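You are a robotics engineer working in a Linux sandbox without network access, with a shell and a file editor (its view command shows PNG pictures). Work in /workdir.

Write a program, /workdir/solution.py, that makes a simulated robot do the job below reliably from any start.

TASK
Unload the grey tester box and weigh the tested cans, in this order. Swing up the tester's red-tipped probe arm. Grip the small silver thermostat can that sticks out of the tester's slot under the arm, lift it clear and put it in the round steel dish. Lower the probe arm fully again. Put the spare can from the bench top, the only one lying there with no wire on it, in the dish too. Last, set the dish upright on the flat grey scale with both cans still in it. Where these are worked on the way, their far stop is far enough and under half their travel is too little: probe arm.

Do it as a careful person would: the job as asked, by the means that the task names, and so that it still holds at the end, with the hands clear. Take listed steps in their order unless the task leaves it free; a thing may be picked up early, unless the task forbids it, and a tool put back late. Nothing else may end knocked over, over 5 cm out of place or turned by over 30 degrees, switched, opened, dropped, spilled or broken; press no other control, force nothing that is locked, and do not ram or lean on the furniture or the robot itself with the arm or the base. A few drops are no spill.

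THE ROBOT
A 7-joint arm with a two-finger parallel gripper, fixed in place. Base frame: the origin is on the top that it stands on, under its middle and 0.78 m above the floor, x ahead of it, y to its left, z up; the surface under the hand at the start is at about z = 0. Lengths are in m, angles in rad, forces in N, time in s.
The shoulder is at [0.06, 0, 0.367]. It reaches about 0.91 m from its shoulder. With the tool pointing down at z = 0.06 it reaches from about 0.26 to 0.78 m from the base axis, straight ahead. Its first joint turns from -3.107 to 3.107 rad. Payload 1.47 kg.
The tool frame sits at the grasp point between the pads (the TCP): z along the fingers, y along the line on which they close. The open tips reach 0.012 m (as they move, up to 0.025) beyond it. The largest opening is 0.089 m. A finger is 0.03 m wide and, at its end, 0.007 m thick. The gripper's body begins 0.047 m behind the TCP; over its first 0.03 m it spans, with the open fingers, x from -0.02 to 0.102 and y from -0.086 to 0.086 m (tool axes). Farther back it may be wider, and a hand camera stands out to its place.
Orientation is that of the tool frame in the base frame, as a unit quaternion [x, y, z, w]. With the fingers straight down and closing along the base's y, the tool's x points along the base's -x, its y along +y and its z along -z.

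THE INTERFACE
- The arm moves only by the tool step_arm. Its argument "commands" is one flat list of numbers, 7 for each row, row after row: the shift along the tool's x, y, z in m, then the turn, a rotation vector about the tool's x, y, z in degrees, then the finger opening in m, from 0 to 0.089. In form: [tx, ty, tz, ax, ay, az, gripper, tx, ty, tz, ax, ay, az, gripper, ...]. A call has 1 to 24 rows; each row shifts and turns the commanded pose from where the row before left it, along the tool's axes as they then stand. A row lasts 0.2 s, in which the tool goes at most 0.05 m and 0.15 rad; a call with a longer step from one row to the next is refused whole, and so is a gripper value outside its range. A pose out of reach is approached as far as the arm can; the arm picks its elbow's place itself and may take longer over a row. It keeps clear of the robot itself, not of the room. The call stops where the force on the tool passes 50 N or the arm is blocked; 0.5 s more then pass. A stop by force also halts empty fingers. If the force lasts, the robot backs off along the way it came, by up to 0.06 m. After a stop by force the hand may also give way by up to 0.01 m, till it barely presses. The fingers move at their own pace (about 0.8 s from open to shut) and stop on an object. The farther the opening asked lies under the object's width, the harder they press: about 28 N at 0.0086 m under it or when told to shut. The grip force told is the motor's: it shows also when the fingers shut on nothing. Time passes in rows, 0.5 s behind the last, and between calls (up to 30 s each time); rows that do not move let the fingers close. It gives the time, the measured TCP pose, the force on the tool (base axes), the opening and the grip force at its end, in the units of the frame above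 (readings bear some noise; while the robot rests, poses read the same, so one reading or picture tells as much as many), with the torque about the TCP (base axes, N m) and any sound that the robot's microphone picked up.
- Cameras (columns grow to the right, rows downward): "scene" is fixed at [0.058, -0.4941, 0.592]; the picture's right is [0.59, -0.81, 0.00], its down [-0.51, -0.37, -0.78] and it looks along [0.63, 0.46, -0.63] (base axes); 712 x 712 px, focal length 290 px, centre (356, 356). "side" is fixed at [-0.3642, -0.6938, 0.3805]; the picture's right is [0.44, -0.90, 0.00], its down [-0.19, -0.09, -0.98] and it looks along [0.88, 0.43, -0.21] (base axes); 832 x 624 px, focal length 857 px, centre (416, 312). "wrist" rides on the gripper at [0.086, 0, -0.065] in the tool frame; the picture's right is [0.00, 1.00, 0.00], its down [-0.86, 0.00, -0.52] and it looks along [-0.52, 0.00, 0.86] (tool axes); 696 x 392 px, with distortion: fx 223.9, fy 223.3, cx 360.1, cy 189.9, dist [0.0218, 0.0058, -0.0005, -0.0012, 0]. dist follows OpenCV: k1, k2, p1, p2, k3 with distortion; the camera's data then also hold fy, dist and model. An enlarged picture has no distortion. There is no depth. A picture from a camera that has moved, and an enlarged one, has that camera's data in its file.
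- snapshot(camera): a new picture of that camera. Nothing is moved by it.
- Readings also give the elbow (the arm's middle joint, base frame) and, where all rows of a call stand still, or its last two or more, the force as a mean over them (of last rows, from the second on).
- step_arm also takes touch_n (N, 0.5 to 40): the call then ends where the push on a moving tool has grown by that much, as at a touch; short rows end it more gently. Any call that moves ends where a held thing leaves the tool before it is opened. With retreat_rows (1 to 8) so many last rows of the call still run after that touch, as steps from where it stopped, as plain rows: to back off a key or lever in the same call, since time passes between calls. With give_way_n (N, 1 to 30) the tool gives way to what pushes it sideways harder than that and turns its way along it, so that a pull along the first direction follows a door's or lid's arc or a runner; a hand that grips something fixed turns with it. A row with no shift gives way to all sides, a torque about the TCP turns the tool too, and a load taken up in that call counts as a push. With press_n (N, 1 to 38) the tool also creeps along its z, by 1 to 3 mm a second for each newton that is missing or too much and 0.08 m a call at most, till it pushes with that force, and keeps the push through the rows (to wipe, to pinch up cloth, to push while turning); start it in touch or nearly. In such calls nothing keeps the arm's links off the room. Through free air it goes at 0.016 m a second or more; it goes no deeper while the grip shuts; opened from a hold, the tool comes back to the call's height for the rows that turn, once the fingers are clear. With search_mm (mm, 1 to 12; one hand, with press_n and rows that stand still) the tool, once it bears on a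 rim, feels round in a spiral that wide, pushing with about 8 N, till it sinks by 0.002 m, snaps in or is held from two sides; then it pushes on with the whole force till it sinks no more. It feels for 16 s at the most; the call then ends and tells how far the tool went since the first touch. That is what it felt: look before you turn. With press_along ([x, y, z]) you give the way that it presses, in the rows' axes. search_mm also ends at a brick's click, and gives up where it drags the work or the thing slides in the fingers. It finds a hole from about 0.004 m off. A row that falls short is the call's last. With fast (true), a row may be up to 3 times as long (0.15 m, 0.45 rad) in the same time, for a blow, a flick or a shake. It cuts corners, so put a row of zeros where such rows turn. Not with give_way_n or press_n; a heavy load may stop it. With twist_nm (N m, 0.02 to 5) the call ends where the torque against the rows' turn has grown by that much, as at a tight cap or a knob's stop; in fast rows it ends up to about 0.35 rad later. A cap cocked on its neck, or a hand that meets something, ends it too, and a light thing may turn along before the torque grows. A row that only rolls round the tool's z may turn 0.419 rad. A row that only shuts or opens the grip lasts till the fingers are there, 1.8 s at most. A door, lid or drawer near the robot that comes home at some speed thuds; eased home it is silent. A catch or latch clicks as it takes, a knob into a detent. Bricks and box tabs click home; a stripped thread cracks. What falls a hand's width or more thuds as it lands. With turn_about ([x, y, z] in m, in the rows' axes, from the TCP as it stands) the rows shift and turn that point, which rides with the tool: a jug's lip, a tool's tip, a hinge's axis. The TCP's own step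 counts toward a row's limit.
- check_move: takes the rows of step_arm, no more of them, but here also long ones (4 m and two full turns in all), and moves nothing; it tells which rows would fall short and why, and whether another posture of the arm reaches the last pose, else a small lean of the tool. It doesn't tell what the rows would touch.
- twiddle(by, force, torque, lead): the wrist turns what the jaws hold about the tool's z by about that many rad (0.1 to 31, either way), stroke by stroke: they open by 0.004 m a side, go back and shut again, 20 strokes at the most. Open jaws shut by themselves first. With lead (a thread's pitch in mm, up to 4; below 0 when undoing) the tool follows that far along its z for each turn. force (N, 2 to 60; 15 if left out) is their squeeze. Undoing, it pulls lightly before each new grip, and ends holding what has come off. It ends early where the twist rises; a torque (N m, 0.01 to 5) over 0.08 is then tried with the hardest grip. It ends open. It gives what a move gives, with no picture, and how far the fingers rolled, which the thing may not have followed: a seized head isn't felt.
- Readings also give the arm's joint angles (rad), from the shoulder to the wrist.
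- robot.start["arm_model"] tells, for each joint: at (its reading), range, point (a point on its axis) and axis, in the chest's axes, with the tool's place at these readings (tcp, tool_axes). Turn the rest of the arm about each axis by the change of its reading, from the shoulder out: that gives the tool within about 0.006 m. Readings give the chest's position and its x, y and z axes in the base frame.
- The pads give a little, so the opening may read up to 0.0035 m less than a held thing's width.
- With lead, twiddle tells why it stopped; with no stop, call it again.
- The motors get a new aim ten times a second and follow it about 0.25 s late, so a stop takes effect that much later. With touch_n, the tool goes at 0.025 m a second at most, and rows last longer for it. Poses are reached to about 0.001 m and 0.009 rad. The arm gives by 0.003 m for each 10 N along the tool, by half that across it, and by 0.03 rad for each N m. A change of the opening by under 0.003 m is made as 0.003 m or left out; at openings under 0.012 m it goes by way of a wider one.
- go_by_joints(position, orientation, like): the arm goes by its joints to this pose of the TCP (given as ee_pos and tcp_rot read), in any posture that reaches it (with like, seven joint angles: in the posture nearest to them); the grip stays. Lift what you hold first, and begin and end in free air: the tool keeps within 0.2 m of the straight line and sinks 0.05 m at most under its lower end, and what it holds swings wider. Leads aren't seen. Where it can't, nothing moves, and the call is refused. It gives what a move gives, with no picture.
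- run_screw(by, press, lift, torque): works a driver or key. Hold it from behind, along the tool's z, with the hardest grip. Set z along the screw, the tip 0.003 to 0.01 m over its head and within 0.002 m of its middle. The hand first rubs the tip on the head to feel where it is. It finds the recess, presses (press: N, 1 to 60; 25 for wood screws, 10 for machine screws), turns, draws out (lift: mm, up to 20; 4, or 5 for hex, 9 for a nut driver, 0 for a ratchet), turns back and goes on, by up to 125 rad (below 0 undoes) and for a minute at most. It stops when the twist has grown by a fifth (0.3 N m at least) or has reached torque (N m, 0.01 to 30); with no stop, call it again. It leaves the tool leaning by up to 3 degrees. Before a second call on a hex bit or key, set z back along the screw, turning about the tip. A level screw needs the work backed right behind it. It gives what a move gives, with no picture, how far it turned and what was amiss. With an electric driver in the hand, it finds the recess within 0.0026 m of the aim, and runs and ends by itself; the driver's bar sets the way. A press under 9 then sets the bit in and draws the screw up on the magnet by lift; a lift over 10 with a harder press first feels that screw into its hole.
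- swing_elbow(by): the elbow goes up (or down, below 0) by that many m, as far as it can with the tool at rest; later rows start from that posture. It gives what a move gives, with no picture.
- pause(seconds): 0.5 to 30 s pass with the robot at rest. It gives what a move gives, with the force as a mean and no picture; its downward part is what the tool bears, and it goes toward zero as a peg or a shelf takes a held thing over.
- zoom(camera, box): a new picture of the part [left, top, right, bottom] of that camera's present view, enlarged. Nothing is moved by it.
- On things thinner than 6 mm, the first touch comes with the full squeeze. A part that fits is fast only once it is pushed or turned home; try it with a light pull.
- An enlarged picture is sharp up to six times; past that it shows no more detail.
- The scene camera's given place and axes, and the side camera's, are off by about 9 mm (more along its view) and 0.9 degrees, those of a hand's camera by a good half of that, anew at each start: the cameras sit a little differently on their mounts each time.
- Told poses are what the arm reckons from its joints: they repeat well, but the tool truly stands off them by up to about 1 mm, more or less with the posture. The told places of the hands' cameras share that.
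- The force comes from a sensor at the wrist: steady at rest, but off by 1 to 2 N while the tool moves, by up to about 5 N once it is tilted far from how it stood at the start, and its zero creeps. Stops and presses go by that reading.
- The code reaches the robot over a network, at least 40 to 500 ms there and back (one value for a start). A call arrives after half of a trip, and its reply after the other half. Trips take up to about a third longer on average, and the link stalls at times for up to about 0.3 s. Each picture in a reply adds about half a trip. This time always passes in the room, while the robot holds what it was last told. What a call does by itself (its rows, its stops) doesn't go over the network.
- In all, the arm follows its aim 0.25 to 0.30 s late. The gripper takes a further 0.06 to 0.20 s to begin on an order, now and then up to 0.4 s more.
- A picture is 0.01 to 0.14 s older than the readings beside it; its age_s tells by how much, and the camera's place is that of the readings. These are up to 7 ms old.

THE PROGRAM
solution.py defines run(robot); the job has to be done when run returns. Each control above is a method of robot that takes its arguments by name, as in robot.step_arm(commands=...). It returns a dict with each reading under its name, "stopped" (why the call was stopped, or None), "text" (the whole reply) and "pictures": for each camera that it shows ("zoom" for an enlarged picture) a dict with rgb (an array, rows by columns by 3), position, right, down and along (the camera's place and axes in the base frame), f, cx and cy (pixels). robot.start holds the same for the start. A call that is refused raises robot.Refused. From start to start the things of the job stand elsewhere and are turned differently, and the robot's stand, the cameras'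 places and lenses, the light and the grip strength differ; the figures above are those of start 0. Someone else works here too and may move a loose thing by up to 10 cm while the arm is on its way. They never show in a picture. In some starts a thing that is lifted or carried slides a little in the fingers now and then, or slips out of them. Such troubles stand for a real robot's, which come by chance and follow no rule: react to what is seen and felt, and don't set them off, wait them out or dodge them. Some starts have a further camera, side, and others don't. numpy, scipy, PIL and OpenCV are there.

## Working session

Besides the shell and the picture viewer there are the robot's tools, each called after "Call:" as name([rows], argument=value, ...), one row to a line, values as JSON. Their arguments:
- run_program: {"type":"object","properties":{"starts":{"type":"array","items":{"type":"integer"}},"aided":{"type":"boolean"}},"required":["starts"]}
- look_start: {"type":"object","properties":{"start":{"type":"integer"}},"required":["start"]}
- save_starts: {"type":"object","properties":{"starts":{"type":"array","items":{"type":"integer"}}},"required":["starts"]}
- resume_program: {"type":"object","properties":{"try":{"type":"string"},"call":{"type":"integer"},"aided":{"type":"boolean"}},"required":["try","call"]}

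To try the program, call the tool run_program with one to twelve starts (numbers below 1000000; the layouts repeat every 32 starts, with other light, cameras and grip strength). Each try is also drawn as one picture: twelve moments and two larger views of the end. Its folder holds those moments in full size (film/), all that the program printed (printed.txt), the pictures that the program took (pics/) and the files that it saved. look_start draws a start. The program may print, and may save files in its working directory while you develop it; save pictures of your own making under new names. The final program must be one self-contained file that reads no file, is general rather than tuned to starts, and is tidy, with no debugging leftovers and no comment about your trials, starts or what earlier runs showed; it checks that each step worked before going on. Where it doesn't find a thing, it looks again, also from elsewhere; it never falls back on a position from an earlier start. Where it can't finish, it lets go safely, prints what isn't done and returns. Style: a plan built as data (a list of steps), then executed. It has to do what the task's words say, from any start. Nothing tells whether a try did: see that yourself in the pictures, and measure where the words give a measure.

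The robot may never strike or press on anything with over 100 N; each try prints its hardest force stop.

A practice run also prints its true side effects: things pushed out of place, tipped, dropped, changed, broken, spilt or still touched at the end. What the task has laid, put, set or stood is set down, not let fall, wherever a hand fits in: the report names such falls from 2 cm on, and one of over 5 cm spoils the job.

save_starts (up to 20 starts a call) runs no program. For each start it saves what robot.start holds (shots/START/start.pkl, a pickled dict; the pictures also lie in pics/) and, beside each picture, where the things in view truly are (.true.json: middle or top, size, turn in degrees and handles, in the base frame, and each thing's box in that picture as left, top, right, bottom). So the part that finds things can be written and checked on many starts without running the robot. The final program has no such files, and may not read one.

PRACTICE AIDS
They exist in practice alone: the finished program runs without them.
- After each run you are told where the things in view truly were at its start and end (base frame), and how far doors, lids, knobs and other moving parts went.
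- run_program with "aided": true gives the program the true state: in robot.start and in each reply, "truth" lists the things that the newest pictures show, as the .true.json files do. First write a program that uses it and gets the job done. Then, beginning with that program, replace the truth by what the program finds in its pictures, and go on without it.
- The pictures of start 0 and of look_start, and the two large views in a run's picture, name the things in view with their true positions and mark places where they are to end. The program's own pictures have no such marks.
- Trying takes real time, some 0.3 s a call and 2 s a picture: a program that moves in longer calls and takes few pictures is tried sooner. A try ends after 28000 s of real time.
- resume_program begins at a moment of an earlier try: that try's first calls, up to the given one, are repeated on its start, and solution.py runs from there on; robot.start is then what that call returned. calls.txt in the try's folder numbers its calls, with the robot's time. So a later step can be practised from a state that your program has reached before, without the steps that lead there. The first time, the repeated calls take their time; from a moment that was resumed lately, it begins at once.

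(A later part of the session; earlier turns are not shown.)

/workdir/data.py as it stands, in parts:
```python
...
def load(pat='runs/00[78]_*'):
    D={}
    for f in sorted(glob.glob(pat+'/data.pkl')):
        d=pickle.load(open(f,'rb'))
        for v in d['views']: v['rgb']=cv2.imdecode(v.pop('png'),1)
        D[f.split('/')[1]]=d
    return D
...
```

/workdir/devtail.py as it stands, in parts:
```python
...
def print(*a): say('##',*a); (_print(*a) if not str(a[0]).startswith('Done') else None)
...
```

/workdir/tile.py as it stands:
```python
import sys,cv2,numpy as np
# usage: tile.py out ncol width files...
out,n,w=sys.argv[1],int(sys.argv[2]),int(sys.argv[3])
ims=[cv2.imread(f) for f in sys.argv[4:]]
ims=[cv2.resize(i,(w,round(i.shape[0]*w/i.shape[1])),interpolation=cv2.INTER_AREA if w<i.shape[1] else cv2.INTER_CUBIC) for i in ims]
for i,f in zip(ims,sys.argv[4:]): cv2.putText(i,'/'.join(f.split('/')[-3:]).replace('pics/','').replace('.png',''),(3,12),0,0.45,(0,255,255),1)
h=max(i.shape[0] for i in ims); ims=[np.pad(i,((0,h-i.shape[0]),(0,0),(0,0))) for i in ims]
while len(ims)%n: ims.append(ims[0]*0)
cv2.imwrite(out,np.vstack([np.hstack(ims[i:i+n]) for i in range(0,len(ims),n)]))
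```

```bash
cd /workdir && cat src/60_job.py
```

```text
# ---------------------------------------------------------------- the job

PROBE_DOWN, PROBE_UP = np.radians(-3), np.radians(100)
HINGE = np.array([0.0, 0.0, 0.08])
SLOT = np.array([-0.01, -0.044, 0.0505])  # tester frame; z is the tester's top
DISH_FLOOR, DISH_LEAN = 0.014, np.radians(24)

# Boxes in the tester frame: its body, slot, posts, key and switch; the cabinet and bins behind it.
TESTER_BLOCKS = [
    ((-0.04, -0.104, 0), (0.132, 0.015, 0.05)), ((0.008, -0.066, 0), (0.013, -0.021, 0.056)),
    ((-0.013, -0.066, 0), (0.013, -0.049, 0.056)), ((-0.013, -0.039, 0), (0.013, -0.021, 0.056)),
    ((-0.014, -0.007, 0), (0.014, 0.007, 0.088)), ((0.049, -0.088, 0), (0.115, -0.05, 0.066)),
    ((-0.15, 0.135, 0), (0.35, 0.35, 0.31)), ((-0.9, 0.07, 0), (-0.15, 0.35, 0.13))]
# Boxes of the level probe arm, about its hinge: bar, knob and pins.
PROBE_BLOCKS = [((-0.006, -0.088, -0.004), (0.006, 0.004, 0.005)), ((-0.009, -0.088, 0), (0.009, -0.069, 0.026)),
                ((-0.002, -0.054, -0.02), (0.002, -0.034, 0))]
# The robot's own plate and pedestal, and what may lie flat on the bench.
STAND_BLOCKS = [((-0.25, -0.132, 0.065), (0.137, 0.217, 0.1)), ((-0.25, -0.1, 0), (0.1, 0.1, 0.1))]
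LITTER = Block((-2, -2, -1), (2, 2, 0.04))


def can_block(can):
    length, width, height = can.shape.size
    return Block((-length / 2, -width / 2, 0), (length / 2, width / 2, height), can.place, turn(UP, can.yaw))


def can_grasps(can):
    """Ways to take a can across its width, best first: each with the can's axes and its own lean."""
    length, _, height = can.shape.size
    face = grid(np.linspace(-length / 2, length / 2, 16), [0], np.linspace(0, height, 10))
    grasps = []
    for flip, lean, tilt, shift, rise in grid((0, np.pi), np.radians([0, 15, -15, 30, -30, 45, -45]),
                                              np.radians([0, 10, -10, 20, -20]),
                                              np.arange(-0.016, 0.0161, 0.004), (0.002, 0.005, 0.008)):
        square = turn(heading(np.pi / 2), -lean) @ DOWN
        drop = 0.015 * abs(np.sin(lean)) + (can.shape.size[1] / 2 + 0.014) * abs(np.sin(tilt))
        tip = np.array([shift, 0, rise + drop])
        on_pad = (face - tip) @ square
        cover = np.mean((np.abs(on_pad[:, 0]) < 0.015) & (on_pad[:, 2] < 0))
        if cover > 0.15:
            spin = turn(UP, can.yaw + flip)
            pose = tips_at(can.place + spin @ tip, spin @ turn(heading(0), tilt) @ square)
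            upright = tips_at(can.place + spin @ tip, spin @ square)
            cost = -min(cover, 0.7) + 0.25 * abs(lean) + 0.8 * abs(tilt) + 3 * abs(shift) + 4 * rise
            grasps.append((cost + 0.08 * abs(to_polar(pose)[5]), pose, upright))
    return [grasp[1:] for grasp in sorted(grasps, key=lambda grasp: grasp[0])]


def rim_grasp(foot, yaw, flip):
    """The pose that pinches the dish's wall on the side yaw, fingers along the wall's slope."""
    out = heading(yaw)
    axes = axes_from(-UP * np.cos(DISH_LEAN) - out * np.sin(DISH_LEAN), flip * np.cross(UP, out))
    return tips_at(foot + 0.0725 * out + 0.041 * UP + 0.024 * axes[:, 2], axes)


class Job:
    """The steps of the job and what has been seen so far."""

    def __init__(self, robot):
        self.robot, self.hand = robot, Hand(robot)
        self.mount = np.zeros(6)
        self.tester = self.dish = self.scale = self.spare = self.lost_at = None
        self.probe = PROBE_DOWN
        self.in_dish = []

    # -- getting about

    def obstacles(self, dish=True):
        things = [Block(*corners) for corners in STAND_BLOCKS]
        if self.tester:
            things += [Block(*corners, self.tester.origin, self.tester.axes) for corners in TESTER_BLOCKS]
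            swung = turn(self.tester.side, -self.probe) @ self.tester.axes
            things += [Block(*corners, self.tester.at(HINGE), swung) for corners in PROBE_BLOCKS]
        if self.scale:
            things.append(Block((-0.085, -0.11, 0), (0.085, 0.11, 0.018), self.scale.place, turn(UP, self.scale.yaw)))
        if self.dish and dish:
            things += [DishWall(self.dish.place), *map(can_block, self.in_dish)]
        return things

    def approach(self, choices, clear=lambda poses: True):
        """Go to the first pose of the first choice (a list of poses) that is clear and in reach."""
        checks = 0
        for index, poses in enumerate(choices):
            if all(map(self.hand.model.at_ease, poses)) and clear(poses):
                route = self.hand.route(poses[0], self.obstacles() + [LITTER])
                if route and self.hand.can_reach(route + poses[1:]):
                    self.hand.move(*route)
                    return index
                checks += 1
                if checks == 40:
                    break
        raise Trouble("no clear pose is in reach")

    # -- looking

    def view(self, target, width):
        """An enlarged wrist picture that spans this width at the target."""
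        lens = self.robot.start["pictures"]["wrist"]
        place, axes = self.hand.pose()
        local = ((target - place) @ axes - CAMERA) @ CAMERA_AXES
        size = np.array(lens["rgb"].shape[1::-1])
        half = size / size[0] * np.clip(width / 2 * lens["f"] / local[2], 60, 205)
        middle = np.clip((lens["cx"], lens["cy"]) + lens["f"] * local[:2] / local[2], half, size - half)
        box = [int(value) for value in (*(middle - half), *(middle + half))]
        return View(self.robot.zoom(camera="wrist", box=box)["pictures"]["zoom"], self.mount)

    def look(self, target, height, width, aside=0.0):
        """A view from this height, as nearly from above the target as the arm can."""
        if self.hand.load is None:
            self.hand.opening = OPEN
        choices = []
        for nearest, farthest, rise in ((0.42, 0.8, 0), (0.46, 0.74, 0), (0.5, 0.68, 0.06), (0.5, 0.6, 0.15)):
            eye = level(target) + aside * unit(np.cross(UP, target))
            eye = unit(eye) * np.clip(span(eye), nearest, farthest) + (height + rise) * UP
            axes = axes_from(target - eye, level(eye)) @ axes_from(GAZE, heading(0)).T
            choices.append([Pose(eye - axes @ CAMERA, axes)])
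        self.approach(choices)
        return self.view(target, width)

    def look_twice(self, target, height, width):
        return [self.look(target, height, width, aside) for aside in (-0.035, 0.035)]

    def scan(self, back, height):
        """Overlapping views along the bench, on the line this far back of the tester's hinge."""
        base = self.tester.local(np.zeros(3))[0]
        sides = np.linspace(0.1, base + 0.26, max(2, int(np.ceil((-0.16 - base) / 0.17)) + 1))
        targets = [self.tester.at((side, back, 0)) for side in sides]
        return [self.look(target, height, 1.0) for target in targets if abs(bearing(target)) < 1.4]

    def searches(self, near):
        """Ever wider sets of fresh views, starting about the place where a thing was."""
        if near is not None:
            yield self.look_twice(level(near), 0.4, 0.75)
        for back, height in ((-0.25, 0.42), (-0.1, 0.45), (-0.38, 0.38), (-0.2, 0.55)):
            yield self.scan(back, height)

    def level_under(self, point):
        """The height of what a can at this point would rest on."""
        if self.dish and span(point - self.dish.place) < 0.065:
            return self.dish.place[2] + DISH_FLOOR
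        if Block(*TESTER_BLOCKS[0]).distance(level(self.tester.local(point), 0.02)[None]) < 0:
            return SLOT[2]
        if self.scale and np.all(np.abs((point - self.scale.place) @ turn(UP, self.scale.yaw))[:2] < (0.085, 0.11)):
            return SCALE.height
        return 0.0

    def guesses(self, views, shapes, levels, count):
        """Likely places of a thing anywhere in these views, best first."""
        found = [refine([view], guess, 2 * shape.step) for view in views for shape in shapes
                 for centre, half in levels for guess in sweep(view, shape, centre, half, count)]
        return distinct(found, 0.012)

    def bare_cans(self, views, shapes, anywhere=False):
        levels = [(0.5 * heading(0), 0.75)]
        if anywhere:
            levels.append((self.tester.at((0.045, -0.045, SLOT[2])), 0.1))
            levels += [(self.scale.place + SCALE.height * UP, 0.14)] if self.scale else []
        cans = [can for can in self.guesses(views, shapes, levels, 12)
                if can.score > 0.55 and abs(self.level_under(can.place) - can.place[2]) < 0.002]
        wired = [max(wire_strength(view, can) for view in views if view.shows(can.place, -30)) > 0.12 for can in cans]
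        return [can for _, can in sorted(zip(wired, cans), key=lambda pair: pair[0])]

    def cans_at(self, views, centre, half):
        cans = [refine(views, guess, 0.002) for view in views for shape in CANS
                for guess in sweep(view, shape, centre, half, 4)]
        return [can for can in distinct(cans, 0.009) if can.score > 0.6]

    def inspect_can(self, place, half=0.015):
        """A can with no wire, seen closely near this place; None if there is none."""
        views = self.look_twice(place + 0.01 * UP, place[2] + 0.27, 0.2)
        for can in self.cans_at(views, place, half):
            if can.score > 0.68 and max(wire_strength(view, can) for view in views) < 0.15:
                return can
        return None

    def find_can(self, near, other_than=None, dropped=False):
        """The nearest thing that proves to be a can with no wire."""
        tried = []
        for number, views in enumerate(self.searches(near)):
            cans = self.bare_cans(views, CANS if dropped or number > 1 else CANS[:1], dropped)
            cans = [can for can in cans if other_than is None or span(can.place - other_than.place) > 0.015]
            for guess in [can for can in cans if sum(span(can.place - old) < 0.008 for old in tried) < 2][:4]:
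                tried.append(guess.place)
                can = self.inspect_can(guess.place)
                if can:
                    return can
        raise Trouble("no can without a wire was found")

    def inspect_dish(self, place):
        """See the dish and the cans in it closely; False if it is not near this place."""
        levels = [0.0, SCALE.height] if self.scale and span(place - self.scale.place) < 0.2 else [0.0]
        for _ in range(2):
            views = self.look_twice(level(place, 0.04), 0.3, 0.4)
            fits = [best_fit(views, DISH, level(place, z), 0.11) for z in levels]
            dish = max(filter(None, fits), key=lambda fit: fit.score, default=None)
            if dish is None or dish.score < 0.35:
                return False
            if span(dish.place - place) < 0.025:
                break
            place = dish.place
        if dish.score < 0.6:
            return False
        self.dish = dish
        cans = self.cans_at(views, dish.place + DISH_FLOOR * UP, 0.055)
        self.in_dish = [can for can in cans if span(can.place - dish.place) < 0.058]
        return True

    def inspect_scale(self, place):
        views = self.look_twice(level(place, SCALE.height), 0.38, 0.65)
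        scale = best_fit(views, SCALE, level(place), 0.11)
        if scale is None or scale.score < 0.55:
            return False
        self.pan, button = scale_pan(views, scale)
        self.scale = scale
        return button > 0.15

    def find_large(self, name, shape, known, inspect):
        if known and inspect(known.place):
            return
        for views in self.searches(known and known.place):
            for guess in self.guesses(views, [shape], [(0.5 * heading(0), 0.75)], 2)[:3]:
                if inspect(guess.place):
                    return
        raise Trouble(f"the {name} was not found")

    def find_dish(self):
        self.find_large("dish", DISH, self.dish, self.inspect_dish)

    def find_scale(self):
        self.find_large("scale", SCALE, self.scale, self.inspect_scale)

    def knob(self, angle):
        return self.tester.at(HINGE) + turn(self.tester.side, PROBE_DOWN - angle) @ self.tester.axes @ (
            np.array(MARKS[RED][0]) - HINGE)

    def see_probe(self):
        """Measure the probe arm's angle from where its red knob shows."""
        angles = np.radians(np.arange(-8, 110, 0.5))
        arc = np.array([self.knob(angle) for angle in angles])
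        for side, back in ((-0.16, -0.06), (-0.12, -0.14), (-0.2, 0.0)):
            eye, target = self.tester.at((side, back, 0.33)), self.tester.at((0, -0.03, 0.11))
            axes = axes_from(target - eye, level(eye)) @ axes_from(GAZE, heading(0)).T
            self.approach([[Pose(eye - axes @ CAMERA, axes)], [Pose(eye - axes @ CAMERA + 0.08 * UP, axes)]])
            view = self.view(target, 0.32)
            scale = view.scale_at(target)
            for pixel, size in colour_spots(view, RED):
                miss = np.linalg.norm(view.project(arc) - pixel, axis=1) / scale
                if miss.min() < 0.005 and 0.007 < size / scale < 0.019:
                    self.probe = angles[miss.argmin()]
                    return
        raise Trouble("the probe arm's red tip was not seen")

    # -- the steps

    def find_tester(self):
        """Look over the bench from high up, then calibrate the camera on the tester."""
        hand = self.hand
        place, axes = hand.aim
        hand.send([Pose(level(place * max(1, 0.4 / span(place)), 0.5), axes)], 0.04)
        hand.aim = hand.pose()
        for radius, yaw in ((0.55, 0.0), (0.5, bearing(place)), (0.45, 0.3), (0.45, -0.3)):
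            try:
                hand.unwind(from_polar([radius, yaw, 0.53, 0.0, -0.22, 0.0]))
                break
            except self.robot.Refused:
                continue
        for radius, yaw in ((0.68, 0.1), (0.7, -0.55), (0.8, 0.4), (0.6, 0.9), (0.6, -1.1), (0.4, 0.0)):
            rough = spot_tester(self.look(radius * heading(yaw), 0.62, 1.2))
            if rough and self.calibrate_on(rough):
                return
        raise Trouble("the tester was not found")

    def calibrate_on(self, rough):
        self.tester, views = rough, []
        for roll, distance in ((0.0, 0.27), (-1.2, 0.15), (0.0, 0.15), (1.2, 0.15)):
            target = self.tester.at((0.028, -0.05, 0.07))
            choices = []
            for lean in (0.45, 0.6, 0.25):
                axes = from_polar([1, bearing(target), 0, 0, -lean, roll]).axes
                choices.append([Pose(target - axes @ (0.03, 0, distance), axes)])
            self.approach(choices)
            views.append(self.view(target, 0.28))
            self.tester = spot_tester(views[0]) or rough
        mount, tester, misfit = calibrate(views, self.tester)
        self.mount, self.tester = (mount, tester) if misfit < 0.001 else (np.zeros(6), None)
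        return self.tester is not None

    def survey_bench(self):
        """Note where the dish, the scale and the spare can are."""
        views = self.scan(-0.25, 0.42)
        everywhere = [(0.5 * heading(0), 0.75)]
        self.scale = next(iter(self.guesses(views, [SCALE], everywhere, 1)), None)
        self.dish = next(iter(self.guesses(views, [DISH], everywhere, 1)), None)
        self.spare = next(iter(self.bare_cans(views, CANS[:1])), None)

    def swing_probe(self, goal):
        """Take the probe arm by its red knob and lead it round its hinge to a stop."""
        hand, tester = self.hand, self.tester
        self.see_probe()
        if abs(self.probe - goal) < np.radians(2.5):
            return
        angles = np.linspace(self.probe, goal + np.sign(goal - self.probe) * np.radians(2), 19)
        leans = sorted(grid((-1, 1), np.radians([0, 6, -6, 12, -12, 18, -18]), np.radians([0, 12, 24, 32])),
                       key=lambda choice: 2 * abs(choice[1]) + choice[2] + 0.3 * choice[0])
        choices = []
        for flip, lean, pitch in leans:
            axes = turn(tester.side, pitch) @ turn(tester.back, -lean) @ axes_from(-UP, flip * tester.back)
            arc = [tips_at(self.knob(angle) + 0.012 * axes[:, 2], axes) for angle in angles]
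            choices.append([backed(arc[0], 0.06), *arc, backed(arc[-1], 0.06)])
        fixed = [Block(*corners, tester.origin, tester.axes) for corners in TESTER_BLOCKS]
        hand.opening = 0.04
        skin = hand.skin()
        chosen = self.approach([[*poses[:-1:6], *poses[-2:]] for poses in choices],
                               lambda poses: clearance(poses, skin, fixed) > 0.004)
        _, start, *arc, away = choices[chosen]
        if hand.feel(start, 5, 0.005) > 0.004:
            hand.move(backed(start, 0.06))
            raise Trouble("something is in the way of the knob")
        hand.grip(0.008)
        if 0.013 < hand.width() < 0.027:
            hand.send(arc, 0.008)
        hand.grip(0.036)
        hand.move(backed(hand.aim, 0.06), step=0.02)
        self.probe = goal
        self.see_probe()
        if abs(self.probe - goal) > np.radians(2.5 if goal == PROBE_DOWN else 6):
            raise Trouble(f"the probe arm stands at {np.degrees(self.probe):.0f} degrees")

    def pick_can(self, can):
        """Grip a can and lift it; gives the upright grasp, relative to the can's foot."""
        hand = self.hand
        length, width, height = can.shape.size
        hand.opening = width + 0.014
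        skin, obstacles = hand.skin(), self.obstacles()
        grasps = can_grasps(can)
        for margin in (0.0025, 0.0005):
            try:
                chosen = self.approach(
                    [[backed(pose, 0.07), pose, shifted(pose, 0.025 * UP)] for pose, _ in grasps],
                    lambda poses: clearance([*poses, backed(poses[1], 0.012), backed(poses[1], 0.035)],
                                            skin, obstacles) > margin - 0.001)
                break
            except Trouble:
                if margin < 0.001:
                    raise
        view = self.view(can.place + 0.01 * UP, 0.13)
        seen = refine([view], can)
        if seen.score < 0.5 or wire_strength(view, seen) > 0.2:
            raise Trouble("the can is no longer where it was seen")
        grasp, upright = (shifted(pose, seen.place - can.place) for pose in grasps[chosen])
        hand.move(backed(grasp, 0.028), step=0.02)
        short = hand.feel(grasp, 4)
        if short < 0.005:
            hand.grip(0)
        if short >= 0.005 or not width - 0.0045 < hand.width() < width + 0.003:
            hand.grip(width + 0.014)
            hand.move(backed(grasp, 0.07), step=0.02)
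            raise Trouble("the fingers missed the can")
        upright = backed(upright, short)
        body = box_skin((-length / 2, -width / 2, 0), (length / 2, width / 2, height), 0.005)
        hand.load = (seen.place + body @ turn(UP, seen.yaw).T - upright.place) @ upright.axes
        lifted = shifted(hand.aim, 0.025 * UP)
        hand.send([lifted], 0.006)
        hand.move(backed(lifted, 0.04), step=0.02)
        return shifted(upright, -seen.place)

    def lay_in_dish(self, hold):
        """Set the held can down on the dish's floor, clear of the wall and of any other can."""
        hand = self.hand
        release = hand.width() + 0.011
        for attempt in range(4):
            floor = self.dish.place + DISH_FLOOR * UP
            skin, obstacles = hand.skin(release), self.obstacles()
            spots = []
            for angle, offset, yaw in grid(np.arange(-np.pi, np.pi, np.pi / 6), (0.018, 0.028),
                                           np.arange(0, 2 * np.pi, np.pi / 4)):
                spot = floor + offset * heading(yaw)
                pose = turned(shifted(hold, spot), spot, angle)
                room = clearance([pose, shifted(pose, 0.015 * UP)], skin, obstacles)
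                cost = -min(room, 0.012) * 100 + 0.1 * abs(angle) + 0.15 * abs(to_polar(pose)[5]) + 10 * offset
                spots += [(cost, pose)] if room > 0.002 else []
            poses = [pose for _, pose in sorted(spots, key=lambda spot: spot[0])]
            pose = poses[self.approach([[shifted(pose, 0.07 * UP), pose] for pose in poses])]
            seen = refine([self.view(floor + 0.027 * UP, 0.3)], self.dish)
            if seen.score > 0.35:
                pose = shifted(pose, seen.place - self.dish.place)
                hand.move(shifted(pose, 0.035 * UP), step=0.02)
                above = hand.feel(shifted(pose, -0.008 * UP), 3) - 0.008
                if -0.007 < above < 0.008 + 0.004 * attempt:
                    hand.let_go(release)
                    hand.move(shifted(hand.aim, 0.07 * UP), step=0.02)
                    return
                hand.move(shifted(pose, 0.07 * UP), step=0.02)
            self.find_dish()
        raise Trouble("the can found no place on the dish's floor")

    def put_can(self, count, find):
        """Bring the number of cans in the dish up to count."""
        self.find_dish()
        if len(self.in_dish) >= count:
            return
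        can = find()
        try:
            self.lay_in_dish(self.pick_can(can))
        except Slipped:
            self.lost_at = self.hand.pose().place
            raise
        self.lost_at = None
        self.find_dish()
        if len(self.in_dish) < count:
            raise Trouble("the can is not seen in the dish")

    def find_tested_can(self):
        can = None if self.lost_at is not None else self.inspect_can(self.tester.at(SLOT), 0.04)
        near = self.tester.at(SLOT) if self.lost_at is None else self.lost_at
        return can or self.find_can(near, other_than=self.spare, dropped=True)

    def find_spare_can(self):
        can = self.spare and self.lost_at is None and self.inspect_can(self.spare.place)
        near = self.lost_at if self.lost_at is not None else self.spare and self.spare.place
        self.spare = can or self.find_can(near, dropped=self.lost_at is not None)
        return self.spare

    def unload_tester(self):
        self.put_can(1, self.find_tested_can)

    def add_spare(self):
        self.put_can(2, self.find_spare_can)

    def dish_is_on_pan(self):
        return span(self.dish.place - self.pan) < 0.02 and self.dish.place[2] > 0.01

    def weigh_dish(self):
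        """Carry the dish level by its rim and set it on the middle of the scale's pan."""
        hand = self.hand
        self.find_scale()
        self.find_dish()
        if not self.dish_is_on_pan():
            self.carry_dish()
            self.find_scale()
            self.dish = self.dish._replace(place=self.pan)
            self.find_dish()
        if not self.dish_is_on_pan():
            raise Trouble("the dish is not on the middle of the scale")
        if len(self.in_dish) < 2:
            raise Trouble("both cans are not seen in the dish")

    def carry_dish(self):
        hand, foot = self.hand, self.dish.place
        hand.opening = 0.03
        skin = hand.skin()
        others = self.obstacles(dish=False)
        cans = list(map(can_block, self.in_dish))
        rim = np.array([radius * heading(yaw) + z * UP for yaw in np.arange(0, 2 * np.pi, 0.15)
                        for radius, z in ((0.075, 0.04), (0.058, 0.0))])
        plans = []
        for yaw, flip, spin in grid(np.arange(0, 2 * np.pi, np.pi / 12), (-1, 1), np.radians(np.arange(-120, 121, 15))):
            grasp = rim_grasp(foot, yaw, flip)
            end = turned(shifted(grasp, self.pan - foot), self.pan, spin)
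            if hand.model.at_ease(grasp) and hand.model.at_ease(end):
                rolls = to_polar(grasp)[5], to_polar(end)[5]
                if abs(rolls[0] - rolls[1]) < 2.4:
                    plans.append((abs(spin) + 0.3 * max(map(abs, rolls)), grasp, spin))
        choices = []
        for _, grasp, spin in sorted(plans, key=lambda plan: plan[0])[:150]:
            body = np.concatenate([skin, (foot + rim - grasp.place) @ grasp.axes])
            for height in (0.05, 0.085, 0.13):
                feet = np.linspace(level(foot, height), level(self.pan, height), 7)
                way = [turned(shifted(grasp, at - foot), at, angle) for at, angle in zip(feet, np.linspace(0, spin, 7))]
                if clearance(way, body, others) > 0.008:
                    end = shifted(way[-1], (self.pan[2] - height) * UP)
                    choices.append([backed(grasp, 0.07), grasp, *way, end, backed(end, 0.07)])
                    break
        chosen = self.approach(choices, lambda poses: clearance(poses[:2], skin, others + cans) > 0.006
                               and clearance(poses[-2:], skin, others) > 0.008)
        _, grasp, *way, end, _ = choices[chosen]
        seen = refine([self.view(foot + 0.04 * UP, 0.3)], self.dish)
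        if seen.score < 0.35:
            raise Trouble("the dish is no longer where it was seen")
        grasp = shifted(grasp, seen.place - foot)
        hand.move(backed(grasp, 0.034), step=0.02)
        short = hand.feel(grasp, 4)
        if short < 0.006:
            hand.grip(0)
        if short >= 0.006 or not 0.002 < hand.width() < 0.012:
            hand.grip(0.03)
            hand.move(backed(grasp, 0.07), step=0.02)
            raise Trouble("the fingers missed the dish's rim")
        hand.load = (foot + rim - grasp.place) @ grasp.axes
        hand.send(way[:1], 0.008)
        hand.send(way[1:], 0.02, 0.07)
        hand.feel(shifted(end, -0.004 * UP), 8)
        hand.let_go(0.026)
        self.dish, self.in_dish = self.dish._replace(place=self.pan), []
        hand.move(backed(hand.aim, 0.07), step=0.015)

    def stand_clear(self):
        """Set down whatever is held, open the fingers and rise."""
        hand = self.hand
        if hand.load is not None:
            lowest = (hand.aim.place + hand.load @ hand.aim.axes.T)[:, 2].min()
            hand.feel(shifted(hand.aim, -(lowest + 0.005) * UP), 5, 0.005)
            hand.let_go(hand.width() + 0.012)
        elif hand.opening < 0.02:
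            hand.grip(0.03)
        if hand.aim.place[2] < 0.2:
            hand.send([backed(hand.aim, 0.08)], 0.02)


def distinct(found, apart):
    """The best of each group of finds that lie together, best first."""
    kept = []
    for thing in sorted(found, key=lambda thing: -thing.score):
        if all(span(thing.place - other.place) > apart for other in kept):
            kept.append(thing)
    return kept


Step = namedtuple("Step", "what action arguments tries")

PLAN = [
    Step("find the tester", Job.find_tester, (), 2),
    Step("look over the bench", Job.survey_bench, (), 2),
    Step("swing up the probe arm", Job.swing_probe, (PROBE_UP,), 4),
    Step("put the tester's can in the dish", Job.unload_tester, (), 6),
    Step("lower the probe arm", Job.swing_probe, (PROBE_DOWN,), 4),
    Step("put the spare can in the dish", Job.add_spare, (), 6),
    Step("set the dish on the scale", Job.weigh_dish, (), 6),
    Step("move the hand clear", Job.stand_clear, (), 1),
]


def attempt(job, step):
    """Try a step until its own checks pass; False if they never do."""
    for _ in range(step.tries):
        try:
            step.action(job, *step.arguments)
            return True
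        except (Trouble, job.robot.Refused) as trouble:
            print(f"{step.what}: {trouble}")
        try:
            job.stand_clear()
        except (Trouble, job.robot.Refused) as trouble:
            print(f"letting go: {trouble}")
    return False


def run(robot):
    job = Job(robot)
    for index, step in enumerate(PLAN):
        if not attempt(job, step):
            print("Not done: " + "; ".join(left.what for left in PLAN[index:-1]))
            return
        print(f"Done: {step.what}")
```

```bash
cd /workdir && cat devtail.py mk.sh && cat runs/009_start1/log.txt && ls runs/009_start1 runs/009_start1/pics
```

```text
# ---- development wrapper (never in the final file)
import pickle, time, sys
_run=run; LOG=[]; OUT=[]; TRUTH={}
def say(*a): OUT.append(' '.join(str(x) for x in a))
_print=print
def print(*a): say('##',*a); (_print(*a) if not str(a[0]).startswith('Done') else None)
def mm(v): return np.round(np.asarray(v)*1000,1).tolist()
def who(n=2):
    f=sys._getframe(n); names=[]
    while f and len(names)<5:
        if f.f_code.co_name not in ('wrapped','call','<listcomp>','attempt','run','<module>','_run_code','_run_module_as_main'): names.append(f.f_code.co_name)
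        f=f.f_back
    return names
class Spy:
    def __init__(s,r): s.r=r; s.start=r.start; s.Refused=r.Refused; s.n=0; s.truth=r.start.get('truth',[])
    def __getattr__(s,name):
        def call(**kw):
            rep=getattr(s.r,name)(**kw); s.n+=1; w=who()
            if name=='zoom':
                z=dict(rep['pictures']['zoom']); z['png']=cv2.imencode('.png',z.pop('rgb'))[1]; z['tag']='calib' if 'calibrate_on' in w else ' '.join(w); z['n']=s.n; z['truth']=rep.get('truth',[]); LOG.append(z); s.truth=z['truth']
            elif name=='check_move':
                if 'would fall short' in rep: say(s.n,'check',rep['text'][:150])
            else:
                extra=[x[:150] for x in rep['text'].split('\n') if ':' not in x[:22] and not x.startswith(('joints allow','stopped in'))]
                if 'approach' not in w or extra or rep['stopped']:
                    say(s.n,f"t{rep['time']}",'/'.join(w[:3]),mm(rep['ee_pos']),'F',rep['force'],'T',rep['wrist_torque'],'g',rep['opening'],(rep['stopped'] or '')[:70],extra or '')
            return rep
        return call
def near(job,name,p):
    ts=[t for t in job.robot.truth if t['name']==name]
    if not ts: return ''
    t=min(ts,key=lambda t:span(np.array(t['centre'])-p)); return f"true {t['centre']} {t.get('yaw')} tilt {t.get('tilt')} err {span(np.array(t['centre'])-p)*1000:.1f}"
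def fs(f): return f"{mm(f.place)} {np.degrees(f.yaw):.0f} h{f.shape.height} s{f.score:.2f}" if f else None
def spy(name,show):
    old=getattr(Job,name)
    def wrapped(job,*a,**k):
        r=old(job,*a,**k); say('  >',job.robot.n,name,show(job,r)); return r
    setattr(Job,name,wrapped)
spy('calibrate_on',lambda j,r:(r,mm(j.mount),j.tester and (mm(j.tester.origin),round(np.degrees(j.tester.yaw),2))))
spy('survey_bench',lambda j,r:(fs(j.scale),fs(j.dish),fs(j.spare)))
spy('see_probe',lambda j,r:(round(np.degrees(j.probe),1),[t['now'] for t in j.robot.truth if t['name']=='probe arm']))
spy('inspect_can',lambda j,r:(fs(r),r and near(j,'thermostat can',r.place)))
spy('cans_at',lambda j,r:[fs(c) for c in r])
spy('bare_cans',lambda j,r:[fs(c) for c in r[:5]])
spy('inspect_dish',lambda j,r:(r,fs(j.dish),j.dish and near(j,'steel parts dish',j.dish.place)))
spy('inspect_scale',lambda j,r:(r,fs(j.scale),j.scale and near(j,'counting scale',j.scale.place)))
_approach=Job.approach
def approach(job,choices,*a):
    i=_approach(job,choices,*a); w=who()
    if w[0] not in ('look','calibrate_on','see_probe'): say('  > approach',w[0],i,'lean/roll',np.degrees(to_polar(choices[i][0])[3:]).round().tolist(),'q',np.round(job.hand.reading['joint angles'],1).tolist())
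    return i
Job.approach=approach
_refine=refine
def refine(views,guess,*a):
    r=_refine(views,guess,*a); w=who()
    if w[0] in ('pick_can','lay_in_dish','carry_dish'): say('  > last look',w[0],mm(r.place-guess.place),round(r.score,2))
    return r
def run(robot):
    t0=time.process_time()
    try: _run(Spy(robot))
    finally:
        say('cpu',time.process_time()-t0)
        open('log.txt','w').write('\n'.join(OUT).replace(', ',',')+'\n')
        pickle.dump({'views':LOG,'truth':robot.start.get('truth',[])},open('data.pkl','wb'))
#!/bin/sh
# mk.sh [dev]: build solution.py
cd /workdir; if [ "$1" = dev ]; then cat src/*.py devtail.py > solution.py; else cat src/*.py > solution.py; fi; python3 -m py_compile solution.py
1 t1.7 send/find_tester [460.8,30.2,499.5] F [-0.1,0.1,0.2] T [-0.01,-0.01,-0.01] g 0.0887  
2 t5.8 unwind/find_tester [550.1,-0.5,529.8] F [0.0,0.6,-0.3] T [-0.08,-0.01,-0.02] g 0.0887  
  > 17 calibrate_on (True,[-0.8,0.6,0.5,-6.1,1.0,3.2],([626.2,298.9,0.0],np.float64(-0.3)))
## Done: find the tester
  > 29 bare_cans ['[454.9,-77.8,0.0] 92 h0.018 s0.86','[581.5,274.9,0.0] 90 h0.018 s0.77','[581.1,219.0,0.0] 90 h0.018 s0.72','[371.2,228.2,0.0] 97 h0.018 s0.63','[604.4,331.6,0.0] -0 h0.018 s0.57']
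## Done: look over the bench
  > 32 see_probe (np.float64(-3.5),[-3.0])
  > approach swing_probe 0 lean/roll [0.0,0.0,-110.0] q [-2.2,-0.8,2.4,1.6,0.6,1.0,1.6]
36 t75.9 send/feel/swing_probe [625.5,220.5,102.5] F [-0.1,0.2,0.5] T [-0.03,-0.02,0.01] g 0.0399  
37 t77.2 send/grip/swing_probe [624.8,220.4,102.6] F [-2.3,-0.2,0.7] T [0.01,-0.03,0.01] g 0.018  
38 t82.8 send/swing_probe [624.7,279.8,174.3] F [-8.5,-3.5,6.7] T [-0.25,0.05,0.1] g 0.018  
39 t86.0 send/swing_probe [624.7,320.5,169.9] F [-13.3,-13.4,9.1] T [-0.17,0.16,0.21] g 0.018  
40 t87.7 send/grip/swing_probe [624.7,320.4,169.8] F [-0.1,0.3,0.6] T [-0.04,-0.02,0.0] g 0.0364  
41 t89.1 send/move/swing_probe [625.4,329.2,226.2] F [0.0,0.3,0.2] T [-0.04,0.01,0.0] g 0.0364  
  > 45 see_probe (np.float64(99.5),[100.0])
## Done: swing up the probe arm
  > 51 cans_at []
  > 51 inspect_dish (True,'[343.5,25.6,0.0] 0 h0.042 s0.79','true [0.342,0.025,0.021] 12.0 tilt 0 err 1.6')
  > 57 cans_at ['[615.6,255.1,50.5] 0 h0.018 s0.87']
  > 57 inspect_can ('[615.6,255.1,50.5] 0 h0.018 s0.87','true [0.615,0.255,0.06] 0.0 tilt 0 err 0.6')
  > approach pick_can 56 lean/roll [-12.0,-27.0,-24.0] q [1.0,0.5,-0.5,2.2,-0.5,0.0,1.1]
  > last look pick_can [0.5,-0.3,0.0] 0.9
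61 t125.9 send/move/pick_can [589.8,255.0,105.4] F [0.4,1.3,-1.0] T [-0.17,-0.03,-0.09] g 0.0231  
62 t128.9 send/feel/pick_can [603.9,253.7,82.1] F [0.3,1.4,-0.6] T [-0.16,-0.05,-0.1] g 0.0231 stopped in row 10: the force on the tool changed by as much as was ask 
63 t130.3 send/grip/pick_can [603.7,254.7,81.9] F [0.8,1.0,-0.8] T [-0.13,-0.05,-0.11] g 0.0092  
64 t132.1 send/pick_can/put_can [604.0,254.6,107.4] F [0.2,1.3,-1.0] T [-0.16,-0.05,-0.1] g 0.0088  
65 t133.5 send/move/pick_can [583.7,254.4,141.2] F [0.3,1.3,-1.1] T [-0.16,-0.03,-0.1] g 0.0088  
  > approach lay_in_dish 33 lean/roll [-17.0,-25.0,-35.0] q [1.9,0.6,-1.5,3.1,-0.3,-0.3,1.4]
  > last look lay_in_dish [0.7,-0.5,0.0] 0.65
69 t139.7 send/move/lay_in_dish [362.3,30.8,80.0] F [-0.5,1.3,-0.4] T [-0.18,-0.09,-0.06] g 0.0088  
70 t143.1 send/feel/lay_in_dish [362.0,30.0,47.7] F [-0.5,1.2,0.3] T [-0.19,-0.08,-0.07] g 0.0088 stopped in row 14: the force on the tool changed by as much as was ask 
71 t144.2 send/feel/lay_in_dish [362.1,30.1,47.7] F [-0.5,1.5,0.2] T [-0.2,-0.08,-0.07] g 0.0088 stopped in row 2: the force on the tool changed by as much as was aske 
72 t145.6 send/grip/let_go [362.1,30.0,47.6] F [-0.2,1.4,-0.3] T [-0.2,-0.06,-0.07] g 0.0201  
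73 t147.3 send/move/lay_in_dish [362.2,30.3,117.8] F [-0.3,1.1,0.1] T [-0.15,-0.06,-0.05] g 0.0201  
  > 79 cans_at []
  > 79 inspect_dish (True,'[342.0,26.5,0.0] 0 h0.042 s0.79','true [0.342,0.025,0.021] 12.0 tilt 0 err 1.5')
## put the tester's can in the dish: the can is not seen in the dish
  > 85 cans_at ['[373.3,25.5,14.0] 149 h0.018 s0.70']
  > 85 inspect_dish (True,'[342.1,26.5,0.0] 0 h0.042 s0.83','true [0.342,0.025,0.021] 12.0 tilt 0 err 1.5')
## Done: put the tester's can in the dish
86 check would fall short: row 3,4 (row 3: the arm would meet the robot's body; short by 0.11 m and 0.471 rad; another posture of the arm reaches the last pos
87 check would fall short: row 3,4 (row 3: the arm would meet the robot's body; short by 0.051 m and 0.209 rad; another posture of the arm reaches the last po
## lower the probe arm: no clear pose is in reach
88 check would fall short: row 3,4 (row 3: the arm would meet the robot's body; short by 0.11 m and 0.471 rad; another posture of the arm reaches the last pos
89 check would fall short: row 3,4 (row 3: the arm would meet the robot's body; short by 0.051 m and 0.209 rad; another posture of the arm reaches the last po
## lower the probe arm: no clear pose is in reach
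90 check would fall short: row 3,4 (row 3: the arm would meet the robot's body; short by 0.11 m and 0.471 rad; another posture of the arm reaches the last pos
91 check would fall short: row 3,4 (row 3: the arm would meet the robot's body; short by 0.051 m and 0.209 rad; another posture of the arm reaches the last po
## lower the probe arm: no clear pose is in reach
92 check would fall short: row 3,4 (row 3: the arm would meet the robot's body; short by 0.11 m and 0.471 rad; another posture of the arm reaches the last pos
93 check would fall short: row 3,4 (row 3: the arm would meet the robot's body; short by 0.051 m and 0.209 rad; another posture of the arm reaches the last po
## lower the probe arm: no clear pose is in reach
## Not done: lower the probe arm; put the spare can in the dish; set the dish on the scale
cpu 46.871015004
runs/009_start1:
calls.txt
data.pkl
film
film.png
log.txt
pics
printed.txt
solution.py

runs/009_start1/pics:
000_scene.json
000_scene.png
000_side.json
000_side.png
000_wrist.json
000_wrist.png
006_zoom.json
006_zoom.png
010_zoom.json
010_zoom.png
013_zoom.json
013_zoom.png
017_zoom.json
017_zoom.png
021_zoom.json
021_zoom.png
025_zoom.json
025_zoom.png
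028_zoom.json
028_zoom.png
032_zoom.json
032_zoom.png
035_zoom.json
035_zoom.png
039_zoom.json
039_zoom.png
057_zoom.json
057_zoom.png
061_zoom.json
061_zoom.png
064_zoom.json
064_zoom.png
068_zoom.json
068_zoom.png
071_zoom.json
071_zoom.png
075_zoom.json
075_zoom.png
085_zoom.json
085_zoom.png
094_zoom.json
094_zoom.png
098_zoom.json
098_zoom.png
101_zoom.json
101_zoom.png
105_zoom.json
105_zoom.png
```

```bash
cd /workdir && tail -n 30 runs/009_start1/calls.txt | cut -c1-260; cat kin.py; python3 - <<'E'
import pickle
d=pickle.load(open('shots/1/start.pkl','rb'))
print(d.keys()); print(d['arm_model'])
E
```

```text
64 132.1 s step_arm
65 133.5 s step_arm
66 134.7 s check_move
67 138.2 s step_arm
68 138.4 s zoom
69 139.7 s step_arm
70 143.1 s step_arm
71 144.2 s step_arm
72 145.6 s step_arm
73 147.3 s step_arm
74 147.5 s check_move
75 151.1 s step_arm
76 151.3 s zoom
77 151.6 s check_move
78 153.6 s step_arm
79 153.7 s zoom
80 159.0 s check_move
81 161.0 s step_arm
82 161.1 s zoom
83 161.5 s check_move
84 164.3 s step_arm
85 164.5 s zoom
86 169.9 s check_move
87 170.1 s check_move
88 170.4 s check_move
89 170.6 s check_move
90 170.9 s check_move
91 171.2 s check_move
92 171.4 s check_move
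93 171.8 s check_move
import numpy as np, pickle
from scipy.spatial.transform import Rotation as Rot
from scipy.optimize import least_squares
from devlib import *
class Kin:
    def __init__(s,start):
        m=start['arm_model']; s.at=np.array(m['at']); s.rng=np.array(m['range']); s.pt=np.array(m['point'])+start['chest position']; s.ax=np.array([unit(a) for a in m['axis']])
        s.tcp=np.array(m['tcp'])+start['chest position']; s.R=Rot.from_matrix(np.array(m['tool_axes']).T).as_matrix()
    def fk(s,q,full=False):
        R=np.eye(3); t=np.zeros(3); P=[];A=[]
        for i in range(7):
            P.append(R@s.pt[i]+t); A.append(R@s.ax[i])
            Q=Rot.from_rotvec(s.ax[i]*(q[i]-s.at[i])).as_matrix()
            t=t+R@(s.pt[i]-Q@s.pt[i]); R=R@Q
        if full: return R@s.tcp+t,R@s.R,np.array(P),np.array(A)
        return R@s.tcp+t,R@s.R
    def ik(s,p,R,q0):
        def f(q):
            a,B=s.fk(q); return np.r_[a-p,0.2*Rot.from_matrix(B@R.T).as_rotvec(),1e-4*(q-q0)]
        r=least_squares(f,np.clip(q0,s.rng[:,0]+1e-3,s.rng[:,1]-1e-3),bounds=(s.rng[:,0],s.rng[:,1]))
        return r.x,np.linalg.norm(r.fun[:6])
if __name__=='__main__':
    np.set_printoptions(precision=3,suppress=True,linewidth=150)
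    st=pickle.load(open('shots/0/start.pkl','rb')); k=Kin(st)
    print(*k.fk(np.zeros(7),True),sep='\n')
    for s in range(20):
        d=pickle.load(open(f'shots/{s}/start.pkl','rb')); print(s,np.array(d['joint angles']),d['elbow'],d['chest position'], np.abs(k.fk(d['joint angles'])[0]-d['ee_pos']).max().round(4))
    for z in (0.03,0.09,0.16,0.25,0.35):
        for tilt in (-30,-15,0,15,30,45,60):
            t=np.radians(tilt); R=frame([np.sin(t),0,-np.cos(t)],[1,0,0]); ok=[]
            for x in list(np.arange(0.14,0.34,0.02))+list(np.arange(0.6,1.0,0.01)):
                q,e=k.ik(np.array([x,0,z]),R,np.array([0,0.4,0,1.2,0,0.8,0]))
                if e<5e-4 and abs(q[2])<0.3: ok.append(x)
            print(z,tilt,np.round([min(ok),max(ok)],2))
dict_keys(['stopped', 'text', 'time', 'ee_pos', 'tcp_rot', 'force', 'wrist_torque', 'opening', 'grip_force', 'joint angles', 'elbow', 'chest position', 'chest axes', 'pictures', 'arm_model'])
{'at': [1.1486, -0.38275, -0.98733, 2.29493, -0.35727, 1.09345, -2.77455], 'range': [[-3.05433, 3.05433], [-2.02458, 2.05949], [-3.05433, 3.05433], [-0.05236, 3.15905], [-3.05433, 3.05433], [-1.65806, 3.10669], [-3.05433, 3.05433]], 'point': [[0.06, 0.0, 0.0], [0.06, 0.0, 0.0], [0.0152, -0.0998, 0.2718], [0.0661, -0.0933, 0.2826], [0.3908, 0.0025, 0.1893], [0.3908, 0.0025, 0.1893], [0.4616, 0.0298, 0.0922]], 'axis': [[0.0, 0.0, 1.0], [-0.9122, 0.4097, 0.0], [-0.153, -0.3407, 0.9276], [-0.1854, 0.9319, 0.3117], [0.8285, 0.3188, -0.4605], [-0.3585, 0.9335, 0.0014], [-0.0016, 0.0008, -1.0]], 'slides': [False, False, False, False, False, False, False], 'tcp': [0.4614, 0.0299, -0.0575], 'tool_axes': [[-1.0, 0.0003, 0.0016], [0.0003, 1.0, 0.0008], [-0.0016, 0.0008, -1.0]]}
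```

View /workdir/runs/009_start1/film.png

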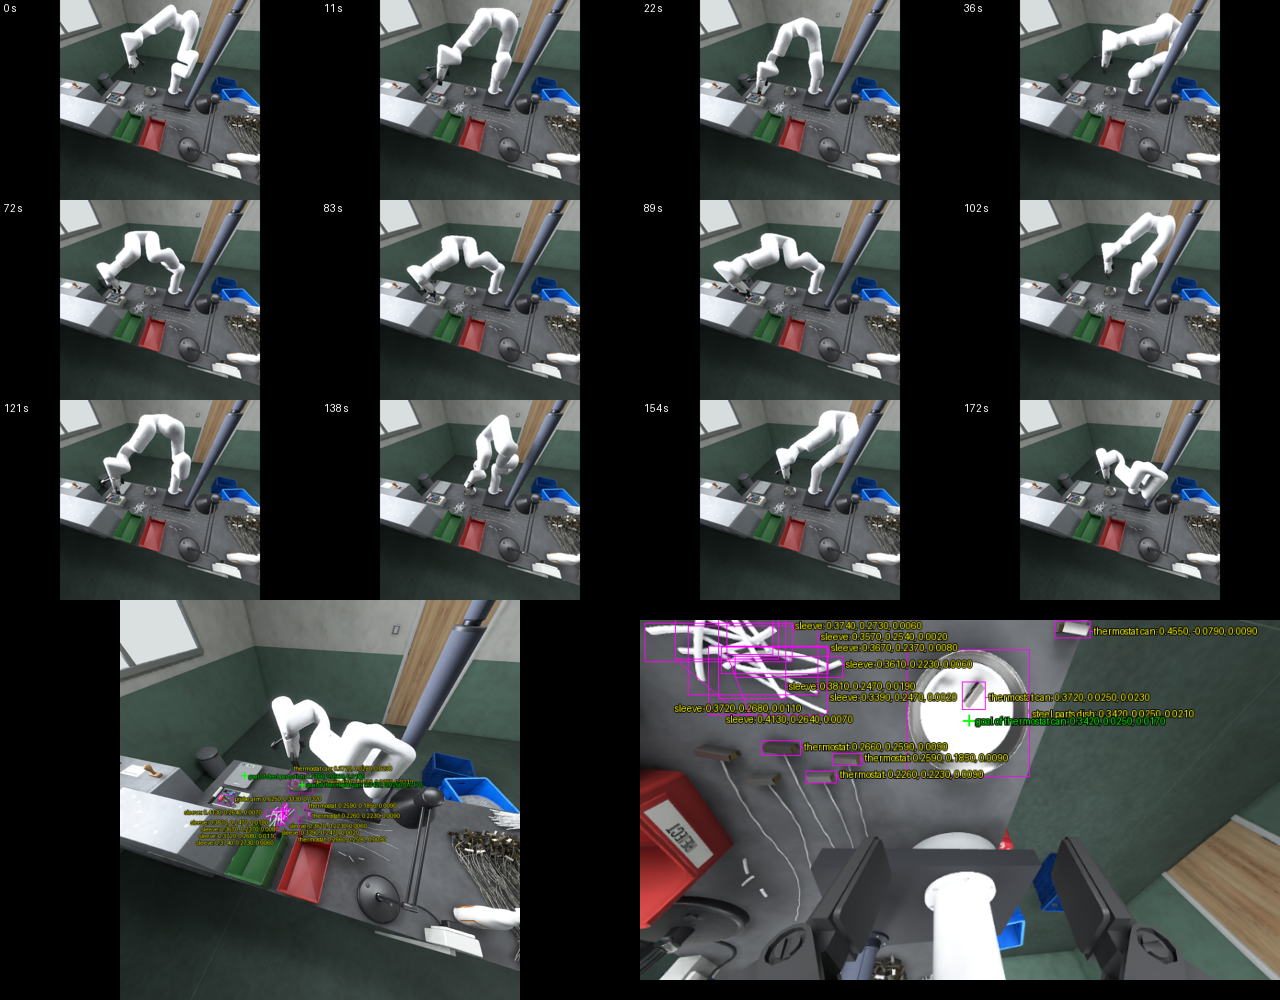

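```bash
cd /workdir
python3 tile.py v/a.jpg 3 520 runs/009_start1/pics/{085,094,098,101,105,075}_zoom.png; cat prep.py data.py
```

```text
import glob
exec(''.join(open(f).read() for f in sorted(glob.glob('src/[12345]*.py'))))
from data import *
np.set_printoptions(precision=2,suppress=True,linewidth=170)
def prep(pat='runs/00[78]_*'):
    D=load(pat)
    for k,d in D.items():
        pa=T(d,'probe arm')[0]; d['true']=Tester(*pa['pivot'][:2],bearing(-np.array(pa['axis'])))
        m,t,e=calibrate([View(v,np.zeros(6)) for v in d['views'] if v['tag']=='calib'],d['true'])
        d['tester']=t; d['mount']=m; d['V']={}
        for v in d['views']: d['V'].setdefault(v['tag'],[]).append(View(v,m))
    return D
import pickle,glob,cv2,numpy as np
def load(pat='runs/00[78]_*'):
    D={}
    for f in sorted(glob.glob(pat+'/data.pkl')):
        d=pickle.load(open(f,'rb'))
        for v in d['views']: v['rgb']=cv2.imdecode(v.pop('png'),1)
        D[f.split('/')[1]]=d
    return D
def T(d,name): return [t for t in d['truth'] if t['name']==name]
def sheet(ims,n,out,w=None):
    ims=[i if i.ndim==3 else np.dstack([i]*3) for i in ims]
    if w: ims=[cv2.resize(i,(w,round(i.shape[0]*w/i.shape[1])),interpolation=cv2.INTER_AREA) for i in ims]
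    h=max(i.shape[0] for i in ims); W=max(i.shape[1] for i in ims); ims=[np.pad(i,((0,h-i.shape[0]),(0,W-i.shape[1]),(0,0))) for i in ims]
    while len(ims)%n: ims.append(ims[0]*0)
    cv2.imwrite(out,np.vstack([np.hstack(ims[i:i+n]) for i in range(0,len(ims),n)])[...,::-1].astype(np.uint8))
```

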